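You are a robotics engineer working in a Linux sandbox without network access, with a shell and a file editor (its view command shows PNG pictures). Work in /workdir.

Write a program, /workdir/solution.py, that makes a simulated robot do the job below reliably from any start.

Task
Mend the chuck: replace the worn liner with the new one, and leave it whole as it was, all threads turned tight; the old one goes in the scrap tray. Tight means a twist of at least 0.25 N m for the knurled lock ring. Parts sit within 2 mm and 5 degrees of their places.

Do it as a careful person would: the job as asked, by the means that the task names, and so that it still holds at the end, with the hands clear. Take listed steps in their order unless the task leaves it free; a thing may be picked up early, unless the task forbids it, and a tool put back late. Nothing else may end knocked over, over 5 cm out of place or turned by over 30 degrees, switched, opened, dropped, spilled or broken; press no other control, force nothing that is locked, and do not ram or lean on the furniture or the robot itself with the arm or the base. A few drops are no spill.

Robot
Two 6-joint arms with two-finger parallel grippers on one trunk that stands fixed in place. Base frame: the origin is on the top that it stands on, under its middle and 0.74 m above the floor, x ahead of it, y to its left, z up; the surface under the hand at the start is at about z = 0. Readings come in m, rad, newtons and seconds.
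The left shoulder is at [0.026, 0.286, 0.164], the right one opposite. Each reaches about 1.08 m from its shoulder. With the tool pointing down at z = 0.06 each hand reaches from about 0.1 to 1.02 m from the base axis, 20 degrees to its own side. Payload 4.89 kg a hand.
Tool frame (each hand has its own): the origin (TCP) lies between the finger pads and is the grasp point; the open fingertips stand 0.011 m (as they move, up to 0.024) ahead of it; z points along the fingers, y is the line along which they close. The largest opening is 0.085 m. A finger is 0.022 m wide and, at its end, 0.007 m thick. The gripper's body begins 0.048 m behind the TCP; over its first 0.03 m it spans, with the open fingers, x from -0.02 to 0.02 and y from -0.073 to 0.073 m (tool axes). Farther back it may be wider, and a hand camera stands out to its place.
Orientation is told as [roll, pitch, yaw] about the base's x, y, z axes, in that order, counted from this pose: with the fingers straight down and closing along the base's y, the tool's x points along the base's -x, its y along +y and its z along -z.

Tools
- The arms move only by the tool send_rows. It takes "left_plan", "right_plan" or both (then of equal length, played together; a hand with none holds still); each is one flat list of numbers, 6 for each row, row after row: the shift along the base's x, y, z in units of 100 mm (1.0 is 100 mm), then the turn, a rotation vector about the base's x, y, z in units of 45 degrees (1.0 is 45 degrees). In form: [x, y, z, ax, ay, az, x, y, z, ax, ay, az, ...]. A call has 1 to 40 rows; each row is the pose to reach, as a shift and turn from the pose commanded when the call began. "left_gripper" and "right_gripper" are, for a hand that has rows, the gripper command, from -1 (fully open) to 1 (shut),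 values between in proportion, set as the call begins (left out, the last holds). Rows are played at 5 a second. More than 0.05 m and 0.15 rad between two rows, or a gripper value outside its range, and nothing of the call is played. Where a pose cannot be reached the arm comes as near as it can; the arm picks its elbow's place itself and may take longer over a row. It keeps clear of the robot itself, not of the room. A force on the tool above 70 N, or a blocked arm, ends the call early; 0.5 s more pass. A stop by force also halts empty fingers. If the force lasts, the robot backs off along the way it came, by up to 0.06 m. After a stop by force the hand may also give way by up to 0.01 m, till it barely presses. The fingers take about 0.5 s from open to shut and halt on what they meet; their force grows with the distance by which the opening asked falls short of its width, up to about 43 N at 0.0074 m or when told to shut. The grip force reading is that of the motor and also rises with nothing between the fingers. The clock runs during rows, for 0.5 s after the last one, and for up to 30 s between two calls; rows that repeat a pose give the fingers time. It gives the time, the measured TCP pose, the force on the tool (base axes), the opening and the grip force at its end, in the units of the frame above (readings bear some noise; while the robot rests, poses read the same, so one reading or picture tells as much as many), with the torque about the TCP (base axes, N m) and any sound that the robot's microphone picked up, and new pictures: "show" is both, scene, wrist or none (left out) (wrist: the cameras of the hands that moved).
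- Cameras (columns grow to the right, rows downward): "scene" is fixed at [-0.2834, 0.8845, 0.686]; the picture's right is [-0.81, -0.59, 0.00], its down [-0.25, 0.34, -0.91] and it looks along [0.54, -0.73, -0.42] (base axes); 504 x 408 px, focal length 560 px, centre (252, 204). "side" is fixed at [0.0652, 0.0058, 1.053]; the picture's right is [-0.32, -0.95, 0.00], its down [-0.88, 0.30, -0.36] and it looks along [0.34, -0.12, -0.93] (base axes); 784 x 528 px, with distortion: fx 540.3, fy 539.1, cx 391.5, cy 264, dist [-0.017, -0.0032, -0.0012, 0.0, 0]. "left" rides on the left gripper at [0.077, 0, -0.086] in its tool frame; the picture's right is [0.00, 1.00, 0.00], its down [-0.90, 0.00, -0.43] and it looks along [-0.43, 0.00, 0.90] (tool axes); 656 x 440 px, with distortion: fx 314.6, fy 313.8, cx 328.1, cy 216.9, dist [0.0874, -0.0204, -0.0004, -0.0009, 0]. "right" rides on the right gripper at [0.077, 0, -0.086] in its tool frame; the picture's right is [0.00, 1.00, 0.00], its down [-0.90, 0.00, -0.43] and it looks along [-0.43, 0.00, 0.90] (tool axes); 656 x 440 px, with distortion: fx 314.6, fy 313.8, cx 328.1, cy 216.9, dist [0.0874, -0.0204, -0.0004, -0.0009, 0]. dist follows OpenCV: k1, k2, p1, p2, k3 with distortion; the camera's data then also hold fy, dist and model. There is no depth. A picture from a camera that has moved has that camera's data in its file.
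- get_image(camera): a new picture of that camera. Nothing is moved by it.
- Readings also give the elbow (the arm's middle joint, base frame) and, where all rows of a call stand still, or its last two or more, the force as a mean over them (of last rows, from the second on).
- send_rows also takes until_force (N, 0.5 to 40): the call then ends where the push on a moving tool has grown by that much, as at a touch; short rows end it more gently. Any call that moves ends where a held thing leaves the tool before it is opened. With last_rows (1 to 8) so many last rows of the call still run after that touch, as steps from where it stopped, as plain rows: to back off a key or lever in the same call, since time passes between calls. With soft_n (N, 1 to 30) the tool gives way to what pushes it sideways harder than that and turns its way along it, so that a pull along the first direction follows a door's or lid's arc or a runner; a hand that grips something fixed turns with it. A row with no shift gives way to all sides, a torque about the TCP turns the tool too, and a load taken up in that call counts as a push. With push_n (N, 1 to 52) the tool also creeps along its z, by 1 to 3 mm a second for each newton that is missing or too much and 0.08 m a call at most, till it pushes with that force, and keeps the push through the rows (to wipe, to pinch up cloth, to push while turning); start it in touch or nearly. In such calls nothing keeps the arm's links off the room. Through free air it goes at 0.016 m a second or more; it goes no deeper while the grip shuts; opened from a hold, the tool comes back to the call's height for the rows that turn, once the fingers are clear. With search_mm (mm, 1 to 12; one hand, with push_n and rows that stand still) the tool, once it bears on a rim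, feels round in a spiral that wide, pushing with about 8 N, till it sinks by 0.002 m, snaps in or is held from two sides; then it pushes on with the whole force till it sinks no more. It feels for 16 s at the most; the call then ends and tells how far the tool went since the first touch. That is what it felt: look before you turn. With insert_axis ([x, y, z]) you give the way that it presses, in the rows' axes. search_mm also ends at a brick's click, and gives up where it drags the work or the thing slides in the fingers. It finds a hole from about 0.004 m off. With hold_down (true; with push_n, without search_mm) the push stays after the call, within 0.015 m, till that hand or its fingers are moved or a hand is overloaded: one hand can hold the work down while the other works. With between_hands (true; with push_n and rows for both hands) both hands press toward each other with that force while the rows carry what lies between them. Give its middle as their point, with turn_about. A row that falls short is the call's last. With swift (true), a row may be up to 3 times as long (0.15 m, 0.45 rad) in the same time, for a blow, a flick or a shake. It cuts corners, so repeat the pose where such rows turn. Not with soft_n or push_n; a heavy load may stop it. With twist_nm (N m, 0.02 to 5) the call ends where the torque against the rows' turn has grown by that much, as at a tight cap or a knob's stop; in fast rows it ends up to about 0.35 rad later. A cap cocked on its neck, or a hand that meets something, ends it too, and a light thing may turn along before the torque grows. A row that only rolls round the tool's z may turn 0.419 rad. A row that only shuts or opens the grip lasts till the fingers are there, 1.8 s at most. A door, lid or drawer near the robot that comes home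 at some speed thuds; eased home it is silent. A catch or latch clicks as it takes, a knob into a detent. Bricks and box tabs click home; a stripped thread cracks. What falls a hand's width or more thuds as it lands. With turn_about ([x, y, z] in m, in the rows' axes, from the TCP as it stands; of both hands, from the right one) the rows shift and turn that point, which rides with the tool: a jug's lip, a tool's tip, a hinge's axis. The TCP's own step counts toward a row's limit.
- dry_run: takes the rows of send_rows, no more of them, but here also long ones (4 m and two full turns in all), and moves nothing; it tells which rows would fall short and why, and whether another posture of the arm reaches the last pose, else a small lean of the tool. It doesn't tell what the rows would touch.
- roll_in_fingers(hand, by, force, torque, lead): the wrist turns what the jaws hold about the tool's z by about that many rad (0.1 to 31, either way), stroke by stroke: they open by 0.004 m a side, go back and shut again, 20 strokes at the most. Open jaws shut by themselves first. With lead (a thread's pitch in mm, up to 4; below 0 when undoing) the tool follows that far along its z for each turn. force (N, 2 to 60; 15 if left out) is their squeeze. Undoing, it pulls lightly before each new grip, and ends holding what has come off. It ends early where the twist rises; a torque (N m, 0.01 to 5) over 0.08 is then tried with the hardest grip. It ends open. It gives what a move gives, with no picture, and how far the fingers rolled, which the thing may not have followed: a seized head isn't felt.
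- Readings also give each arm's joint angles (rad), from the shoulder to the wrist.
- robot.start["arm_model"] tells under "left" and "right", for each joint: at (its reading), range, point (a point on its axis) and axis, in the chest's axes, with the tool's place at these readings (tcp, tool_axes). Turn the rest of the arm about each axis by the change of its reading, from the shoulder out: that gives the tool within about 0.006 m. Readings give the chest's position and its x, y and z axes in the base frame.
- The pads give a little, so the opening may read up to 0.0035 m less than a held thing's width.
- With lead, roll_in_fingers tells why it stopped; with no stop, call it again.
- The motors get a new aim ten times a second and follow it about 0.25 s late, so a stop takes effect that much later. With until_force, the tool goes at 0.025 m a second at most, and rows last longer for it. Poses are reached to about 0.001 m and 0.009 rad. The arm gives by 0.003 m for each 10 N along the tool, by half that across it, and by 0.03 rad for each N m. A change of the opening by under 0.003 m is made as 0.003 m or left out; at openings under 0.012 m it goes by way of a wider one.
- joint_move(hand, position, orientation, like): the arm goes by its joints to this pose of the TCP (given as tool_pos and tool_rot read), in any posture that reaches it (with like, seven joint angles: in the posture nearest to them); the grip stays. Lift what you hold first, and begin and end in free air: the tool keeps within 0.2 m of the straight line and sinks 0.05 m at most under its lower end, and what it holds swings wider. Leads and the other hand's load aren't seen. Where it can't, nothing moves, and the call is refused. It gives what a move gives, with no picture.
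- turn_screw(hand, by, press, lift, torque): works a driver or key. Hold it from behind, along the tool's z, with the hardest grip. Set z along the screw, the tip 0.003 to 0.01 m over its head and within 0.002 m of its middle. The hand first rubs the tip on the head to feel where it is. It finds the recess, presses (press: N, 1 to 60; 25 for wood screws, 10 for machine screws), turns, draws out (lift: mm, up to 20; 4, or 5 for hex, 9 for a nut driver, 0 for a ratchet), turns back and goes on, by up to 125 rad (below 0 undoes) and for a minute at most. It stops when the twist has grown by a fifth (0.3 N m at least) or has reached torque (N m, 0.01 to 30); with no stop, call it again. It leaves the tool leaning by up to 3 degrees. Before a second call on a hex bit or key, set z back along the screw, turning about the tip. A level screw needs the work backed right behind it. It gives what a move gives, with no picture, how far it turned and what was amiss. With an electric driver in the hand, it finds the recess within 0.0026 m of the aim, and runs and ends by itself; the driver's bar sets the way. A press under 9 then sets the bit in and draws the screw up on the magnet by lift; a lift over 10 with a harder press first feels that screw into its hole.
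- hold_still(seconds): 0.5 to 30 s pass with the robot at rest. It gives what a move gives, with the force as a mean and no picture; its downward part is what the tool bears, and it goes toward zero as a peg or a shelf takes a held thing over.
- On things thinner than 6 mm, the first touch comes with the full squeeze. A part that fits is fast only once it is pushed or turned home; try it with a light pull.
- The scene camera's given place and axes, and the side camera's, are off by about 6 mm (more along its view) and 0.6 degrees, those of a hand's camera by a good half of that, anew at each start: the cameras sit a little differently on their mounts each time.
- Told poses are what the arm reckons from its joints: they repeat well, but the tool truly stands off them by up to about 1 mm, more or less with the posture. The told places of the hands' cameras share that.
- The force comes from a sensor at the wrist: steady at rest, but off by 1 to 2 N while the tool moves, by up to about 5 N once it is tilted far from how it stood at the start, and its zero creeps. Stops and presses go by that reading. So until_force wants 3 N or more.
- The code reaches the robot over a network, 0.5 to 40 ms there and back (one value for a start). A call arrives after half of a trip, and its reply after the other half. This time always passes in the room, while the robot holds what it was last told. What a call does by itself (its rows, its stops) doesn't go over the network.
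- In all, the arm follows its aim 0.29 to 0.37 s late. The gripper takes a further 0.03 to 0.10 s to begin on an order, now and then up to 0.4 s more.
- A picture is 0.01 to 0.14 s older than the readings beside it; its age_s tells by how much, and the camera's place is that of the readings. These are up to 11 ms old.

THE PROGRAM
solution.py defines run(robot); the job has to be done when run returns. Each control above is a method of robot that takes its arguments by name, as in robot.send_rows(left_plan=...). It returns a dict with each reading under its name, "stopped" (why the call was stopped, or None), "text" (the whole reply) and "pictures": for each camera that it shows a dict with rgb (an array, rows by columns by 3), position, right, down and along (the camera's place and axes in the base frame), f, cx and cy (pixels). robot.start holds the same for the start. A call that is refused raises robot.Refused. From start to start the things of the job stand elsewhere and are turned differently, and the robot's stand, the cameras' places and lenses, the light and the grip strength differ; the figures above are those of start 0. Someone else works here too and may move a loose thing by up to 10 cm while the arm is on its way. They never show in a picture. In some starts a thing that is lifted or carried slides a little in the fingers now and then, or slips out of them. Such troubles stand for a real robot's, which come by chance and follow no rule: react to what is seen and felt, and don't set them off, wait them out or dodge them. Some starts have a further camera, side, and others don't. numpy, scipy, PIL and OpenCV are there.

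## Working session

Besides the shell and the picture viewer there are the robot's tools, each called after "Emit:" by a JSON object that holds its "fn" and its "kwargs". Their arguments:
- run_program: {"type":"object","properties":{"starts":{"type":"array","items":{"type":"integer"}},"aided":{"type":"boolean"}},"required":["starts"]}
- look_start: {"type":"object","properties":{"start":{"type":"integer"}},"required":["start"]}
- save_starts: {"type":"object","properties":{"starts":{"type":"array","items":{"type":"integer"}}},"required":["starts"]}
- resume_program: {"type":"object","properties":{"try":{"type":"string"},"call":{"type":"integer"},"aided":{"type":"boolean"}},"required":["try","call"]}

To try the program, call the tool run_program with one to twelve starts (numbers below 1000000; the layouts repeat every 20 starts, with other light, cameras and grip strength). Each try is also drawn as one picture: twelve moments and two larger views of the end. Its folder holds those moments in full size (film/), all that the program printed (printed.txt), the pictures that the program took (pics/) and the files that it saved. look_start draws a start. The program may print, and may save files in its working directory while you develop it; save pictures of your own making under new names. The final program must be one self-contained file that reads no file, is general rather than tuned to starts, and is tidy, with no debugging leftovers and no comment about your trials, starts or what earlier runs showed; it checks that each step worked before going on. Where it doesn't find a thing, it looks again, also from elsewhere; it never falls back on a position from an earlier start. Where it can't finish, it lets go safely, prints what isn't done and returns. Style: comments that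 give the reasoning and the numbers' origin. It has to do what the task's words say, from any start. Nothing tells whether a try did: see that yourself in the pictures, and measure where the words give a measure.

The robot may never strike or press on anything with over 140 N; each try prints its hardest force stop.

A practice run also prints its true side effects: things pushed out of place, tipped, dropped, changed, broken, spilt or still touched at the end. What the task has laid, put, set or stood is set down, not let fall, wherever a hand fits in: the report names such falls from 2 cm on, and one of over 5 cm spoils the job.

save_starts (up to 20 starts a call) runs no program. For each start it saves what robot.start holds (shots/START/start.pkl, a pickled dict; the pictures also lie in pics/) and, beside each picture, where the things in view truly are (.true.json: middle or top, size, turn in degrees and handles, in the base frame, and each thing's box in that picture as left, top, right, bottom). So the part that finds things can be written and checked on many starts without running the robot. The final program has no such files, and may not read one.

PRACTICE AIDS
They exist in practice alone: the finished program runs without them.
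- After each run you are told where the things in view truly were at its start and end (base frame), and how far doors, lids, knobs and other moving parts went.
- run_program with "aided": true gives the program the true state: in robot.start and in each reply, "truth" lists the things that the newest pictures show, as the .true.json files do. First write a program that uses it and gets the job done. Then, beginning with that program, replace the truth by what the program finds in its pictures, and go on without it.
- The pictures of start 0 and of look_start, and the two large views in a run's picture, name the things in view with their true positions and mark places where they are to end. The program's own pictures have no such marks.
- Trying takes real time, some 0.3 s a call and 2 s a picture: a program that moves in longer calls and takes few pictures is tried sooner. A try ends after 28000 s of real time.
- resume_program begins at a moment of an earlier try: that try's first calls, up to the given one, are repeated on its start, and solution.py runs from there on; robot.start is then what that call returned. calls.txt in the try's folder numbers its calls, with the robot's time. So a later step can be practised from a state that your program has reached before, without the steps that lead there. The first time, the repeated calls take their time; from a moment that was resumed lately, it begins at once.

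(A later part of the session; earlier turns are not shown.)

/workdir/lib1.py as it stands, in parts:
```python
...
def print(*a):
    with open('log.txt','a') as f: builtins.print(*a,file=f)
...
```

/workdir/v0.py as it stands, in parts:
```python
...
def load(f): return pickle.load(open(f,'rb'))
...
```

View /workdir/fit_collar.png

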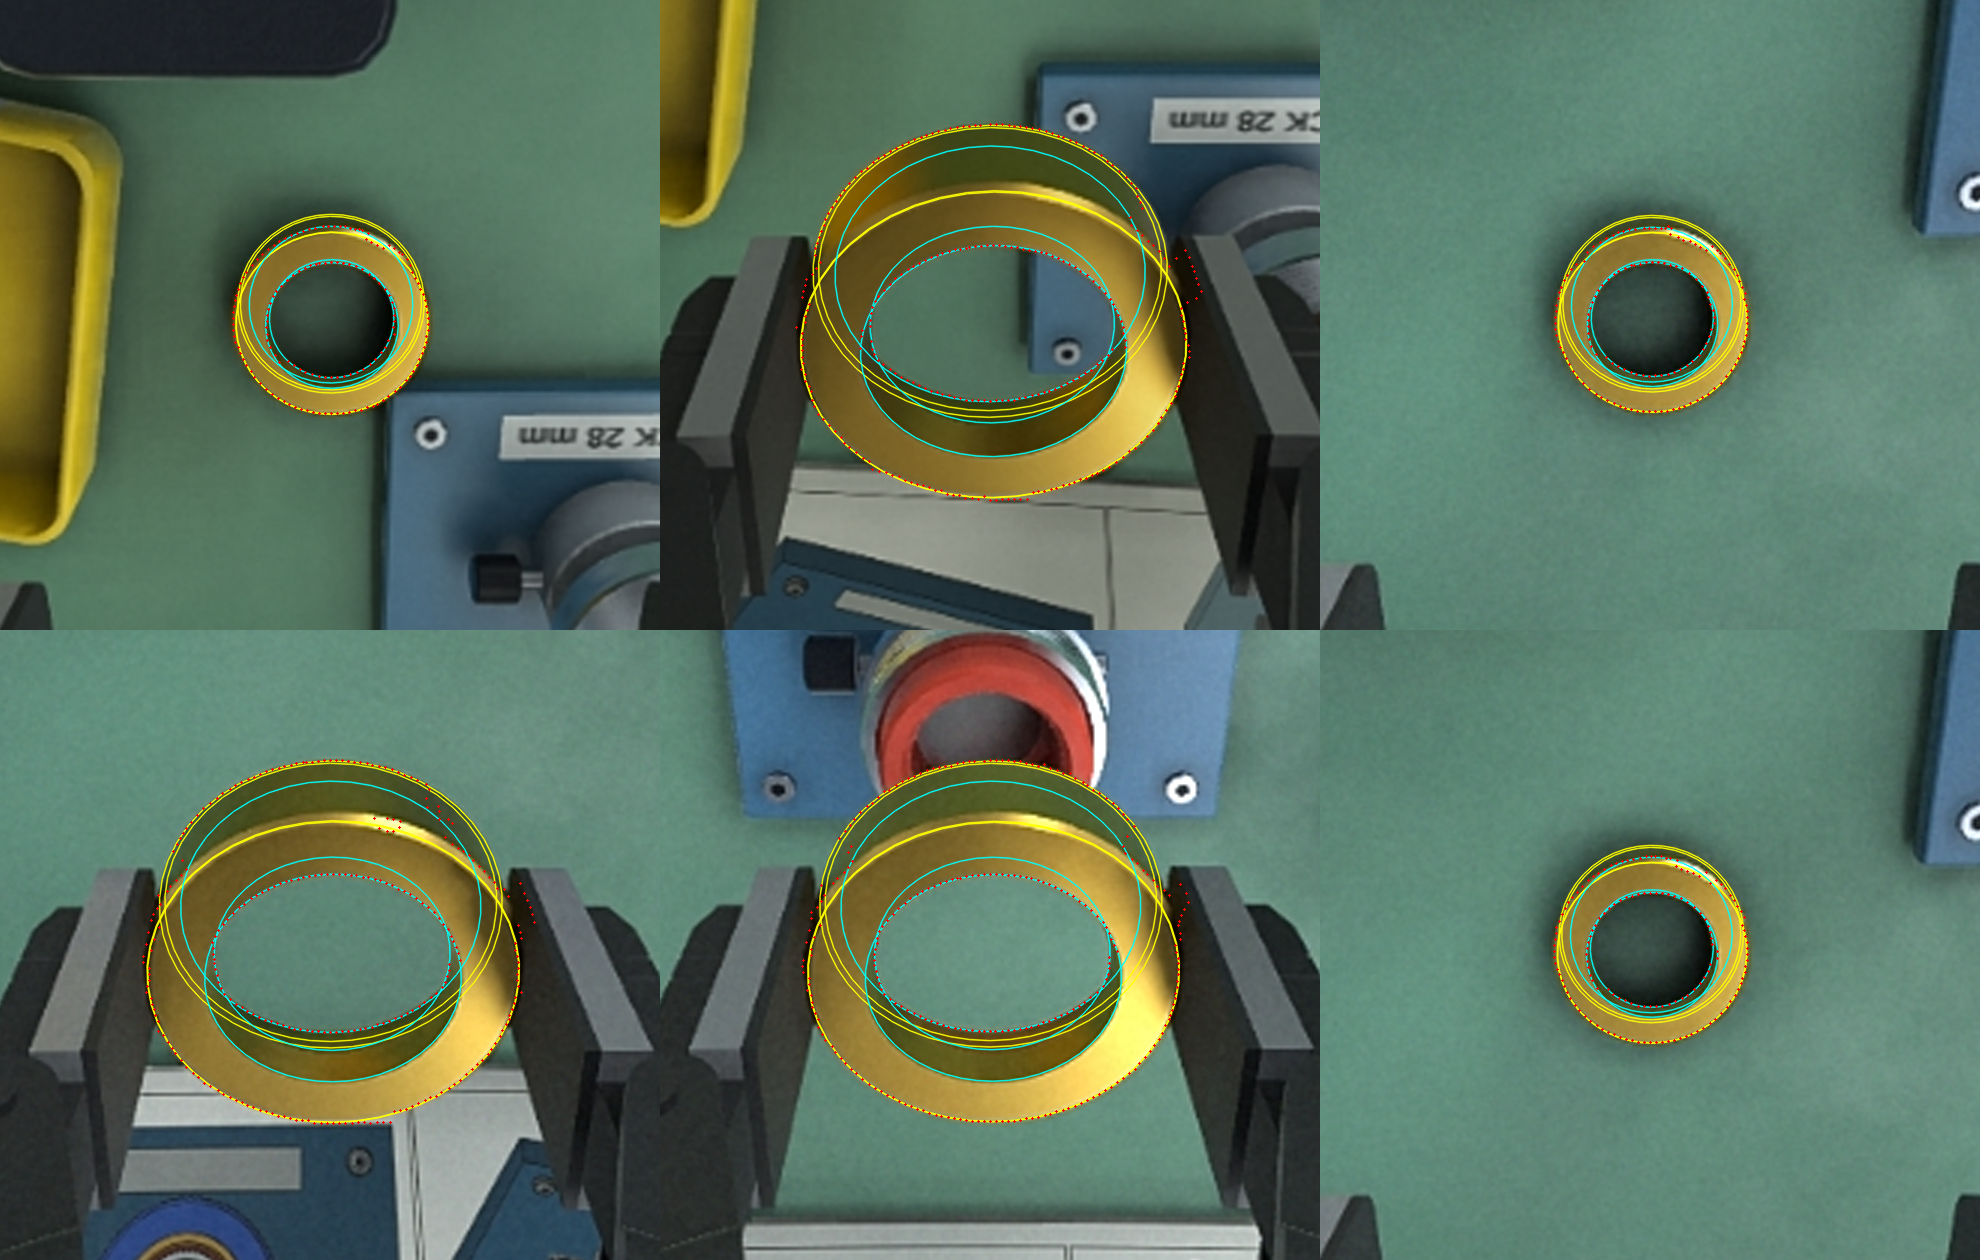

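View /workdir/fit_new.png

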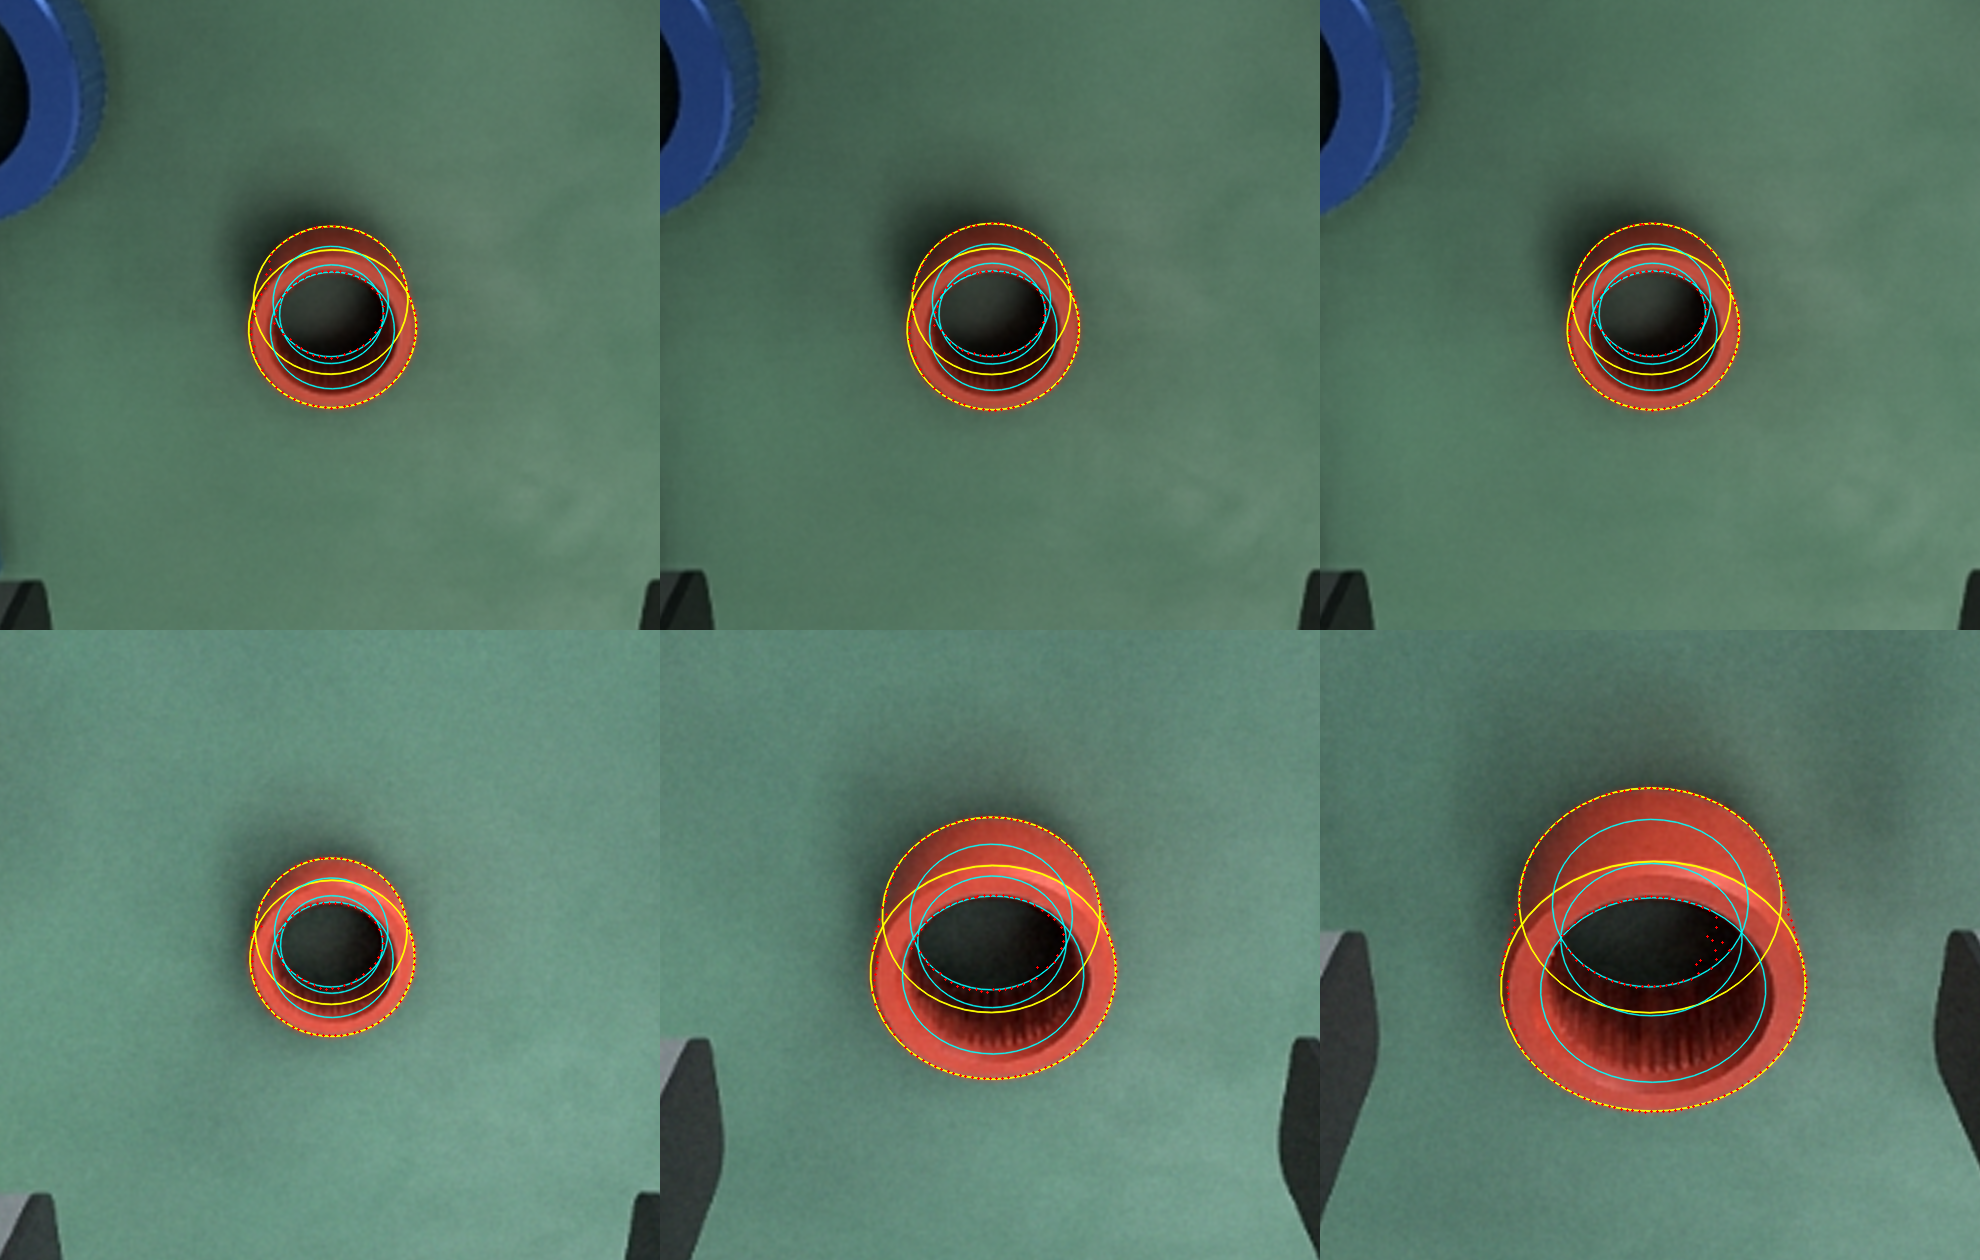

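View /workdir/fit_worn.png

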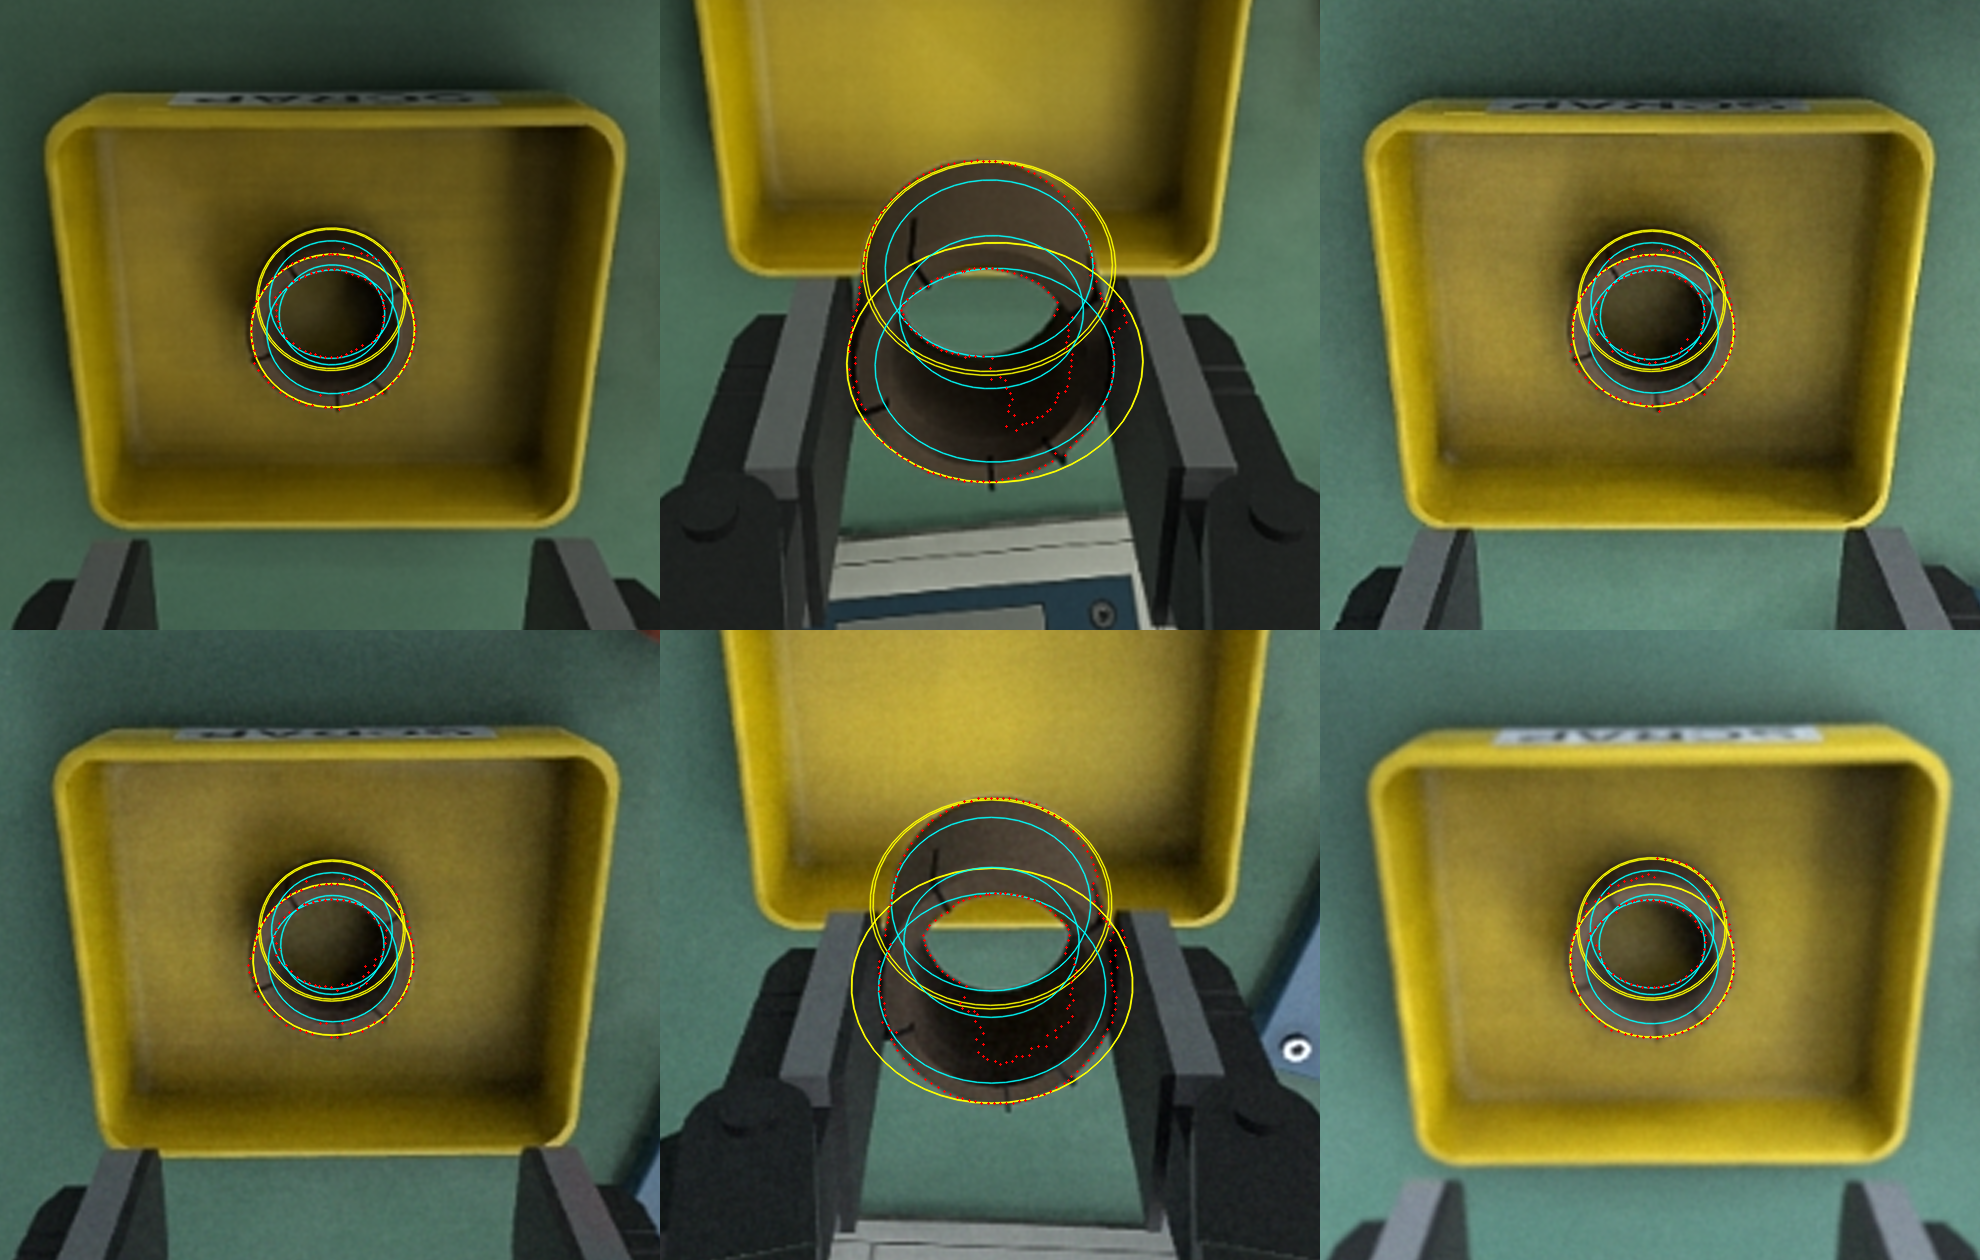

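```bash
cd /workdir && export OMP_NUM_THREADS=1 && python - <<'E'
import pickle,json,glob,numpy as np
s=pickle.load(open('shots/0/start.pkl','rb'))
m=s['arm_model']['left']
print(json.dumps(m)[:1500])
for n in list(range(12))+list(range(13,20)):
    th={}
    for f in glob.glob(f'shots/{n}/pics/*.true.json')+glob.glob(f'shots/{n}/*.true.json'):
        d=json.load(open(f)); d=d if isinstance(d,list) else d.get('things',d)
        for t in d: th[t['name']]=t
    g=lambda k:(th[k].get('centre') or th[k].get('top'))[:2]+[th[k].get('yaw')] if k in th else None
    print(n,'C',g('knurled lock ring')[:2] if g('knurled lock ring') else None,'tray',g('scrap tray'),'new',(g('new liner') or [0,0])[:2],'leaf',g('leaflet'))
print(th['leaflet']); print([k for k in th])
E
grep -h -A3 "INHAND new near" runs/009_start{0,3,6}/log.txt | cut -c1-220
```

```text
{"at": [0.25011, 0.21223, 0.0, 1.52961, 1.74219, 1.57027, 0.24993], "range": [[-2.96706, 2.96706], [-1.65806, 1.95477], [0.0, 0.0], [0.03491, 2.86234], [-1.15192, 4.76475], [-2.96706, 2.96706], [-3.05433, 3.05433]], "point": [[0.06, 0.42, 0.0], [0.0258, 0.2863, 0.0], [0.0258, 0.2863, 0.0], [0.145, 0.3911, 0.4155], [0.5193, 0.2954, 0.3487], [0.4878, 0.1724, 0.3487], [0.5847, 0.1476, 0.2488]], "axis": [[0.0, 0.0, -1.0], [0.2476, 0.9689, 0.0], [0.0, 0.0, 0.0], [0.2476, 0.9689, 0.0], [-0.2476, -0.9689, 0.0], [0.9689, -0.2476, 0.0003], [-0.0001, 0.0006, 1.0]], "slides": [false, false, false, false, false, false, false], "tcp": [0.5847, 0.1475, 0.1067], "tool_axes": [[-1.0, 0.0002, -0.0001], [0.0002, 1.0, -0.0006], [0.0001, -0.0006, -1.0]]}
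0 C [0.36, -0.05] tray [0.263, -0.264, -73.0] new [0.352, 0.097] leaf [0.586, 0.064, -90.0]
1 C [0.36, 0.1] tray [0.233, -0.003, -80.0] new [0.188, 0.116] leaf [0.602, 0.156, -109.0]
2 C [0.31, -0.05] tray [0.294, -0.226, -61.0] new [0.242, 0.117] leaf [0.593, -0.104, -105.0]
3 C [0.36, 0.1] tray [0.342, -0.07, -115.0] new [0.461, 0.1] leaf [0.635, 0.134, -88.0]
4 C [0.36, 0.1] tray [0.314, -0.072, -101.0] new [0.207, 0.248] leaf [0.616, 0.148, -108.0]
5 C [0.21, 0.0] tray [0.193, -0.197, -61.0] new [-0.004, 0.194] leaf [0.451, 0.051, -96.0]
6 C [0.36, 0.1] tray [0.235, 0.092, -83.0] new [0.399, 0.313] leaf [0.576, 0.032, -87.0]
7 C [0.26, 0.1] tray [0.165, -0.064, -67.0] new [0.061, 0.149] leaf [0.57, 0.065, -90.0]
8 C [0.31, 0.05] tray [0.368, -0.158, -111.0] new [0.228, 0.148] leaf [0.604, -0.043, -91.0]
9 C [0.36, 0.1] tray [0.423, -0.126, -81.0] new [0.251, 0.179] leaf [0.558, 0.17, -89.0]
10 C [0.31, 0.1] tray [0.273, -0.07, -74.0] new [0.168, -0.015] leaf [0.537, 0.029, -77.0]
11 C [0.21, 0.1] tray [0.131, -0.096, -101.0] new [0.177, 0.261] leaf [0.4, -0.012, -94.0]
13 C [0.31, 0.1] tray [0.181, -0.054, -76.0] new [0.048, 0.179] leaf [0.624, 0.043, -97.0]
14 C [0.36, 0.1] tray [0.295, -0.091, -102.0] new [0.203, 0.2] leaf [0.57, 0.023, -86.0]
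15 C [0.36, 0.05] tray [0.271, -0.094, -114.0] new [0.23, 0.191] leaf [0.598, 0.119, -95.0]
16 C [0.36, 0.1] tray [0.441, -0.145, -57.0] new [0.491, 0.022] leaf [0.68, 0.015, -103.0]
17 C [0.26, 0.05] tray [0.236, -0.209, -74.0] new [0.209, 0.187] leaf [0.493, 0.068, -87.0]
18 C [0.31, 0.05] tray [0.194, -0.13, -98.0] new [0.345, -0.093] leaf [0.587, 0.054, -80.0]
19 C [0.21, 0.0] tray [0.177, -0.216, -101.0] new [0.011, 0.151] leaf [0.405, -0.026, -84.0]
{'name': 'leaflet', 'centre': [0.405, -0.026, 0.133], 'size': [0.42, 0.193, 0.265], 'yaw': -84.0, 'tilt': 0, 'foot_top_z': [0.0, 0.265], 'box': [-23, -20, 356, 119]}
['new liner', 'brass collar', 'knurled lock ring', 'worn liner', 'scrap tray', 'leaflet', 'lotion bottle']
   INHAND new near [-0.0006  0.     -0.0216] tilt 0 at [0.359, -0.05, 0.1]
go[ 0.36   -0.05    0.0878] 258.3 l [0.3602, -0.0505, 0.0931] [0.0, 0.0, -0.001] F [0.3, -0.9, 1.0] T [0.09, 0.01, -0.02] w 0.0345 6.2 stopped in row 2 (left hand): the force on the tool changed by as much as was asked; 
   INHAND new in [-0.0002  0.0005 -0.0211] tilt 0 at [0.36, -0.05, 0.072]
grip 259.8 l [0.3602, -0.0505, 0.0931] [0.0, 0.0, -0.001] F [0.0, -0.7, 0.0] T [0.08, 0.0, -0.01] w 0.0601 0.0  
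--
   INHAND new near [ 0.0003  0.0001 -0.0229] tilt 0 at [0.36, 0.1, 0.099]
go[0.36  0.1   0.088] 236.1 l [0.3601, 0.0996, 0.0929] [0.0, -0.002, 0.003] F [0.4, 0.3, 1.5] T [-0.02, 0.05, -0.01] w 0.0357 5.1 stopped in row 2 (left hand): the force on the tool changed by as much as was asked; the c
   INHAND new in [-0.0001  0.0004 -0.0229] tilt 0 at [0.36, 0.1, 0.07]
grip 237.8 l [0.3601, 0.0996, 0.0929] [0.0, -0.002, 0.003] F [0.2, 0.3, 1.0] T [-0.05, 0.04, 0.0] w 0.0605 0.0  
--
   INHAND new near [-0.0001  0.0002 -0.0228] tilt 0 at [0.36, 0.1, 0.099]
go[0.36   0.1    0.0881] 228.0 l [0.3605, 0.0998, 0.093] [0.0, 0.002, -0.002] F [-0.4, 0.1, 0.3] T [-0.02, -0.07, 0.0] w 0.0352 4.9 stopped in row 2 (left hand): the force on the tool changed by as much as was asked; the
   INHAND new in [ 0.0005  0.0002 -0.023 ] tilt 0 at [0.361, 0.1, 0.07]
grip 229.4 l [0.3604, 0.0998, 0.093] [0.0, 0.002, -0.002] F [-0.5, 0.3, -0.3] T [-0.04, -0.09, 0.01] w 0.0597 0.0  
```

View /workdir/runs/009_start0/film.png

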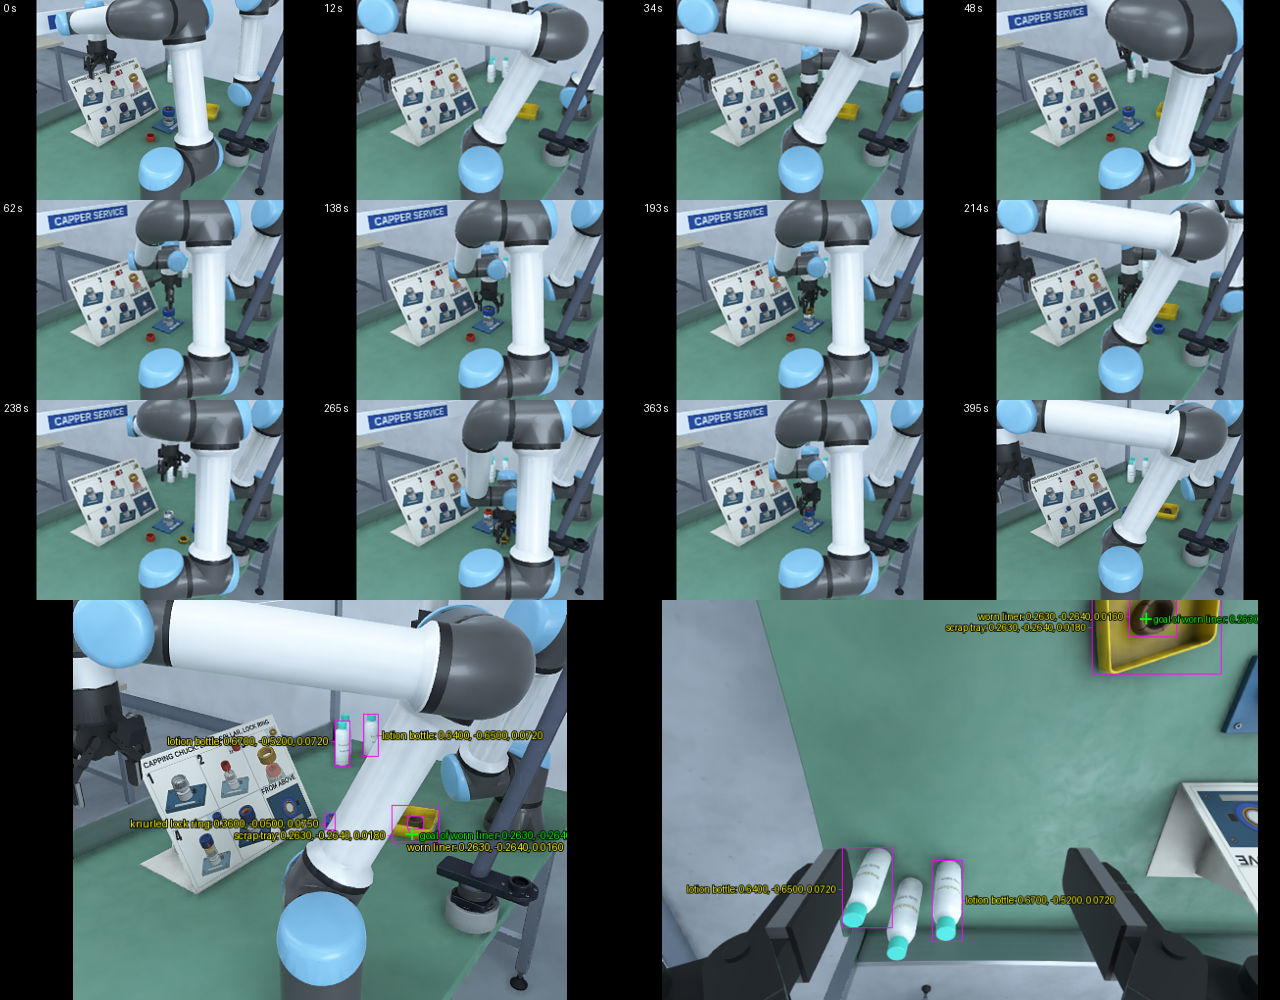

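```bash
cd /workdir && ls runs/009_start*/film | head -20; python - <<'E'
import cv2,glob,numpy as np
ims=[cv2.imread(f'shots/{n}/pics/000_scene.png') for n in list(range(12))]
ims=[cv2.resize(i,(504,408)) for i in ims if i is not None]
print(len(ims))
cv2.imwrite('g.png',np.vstack([np.hstack(ims[i:i+4]) for i in (0,4,8)]))
E
```

```text
runs/009_start0/film:
00_0s.png
01_12s.png
02_34s.png
03_48s.png
04_62s.png
05_138s.png
06_193s.png
07_214s.png
08_238s.png
09_265s.png
10_363s.png
11_395s.png

runs/009_start10/film:
00_0s.png
01_12s.png
02_27s.png
03_48s.png
04_61s.png
12
```

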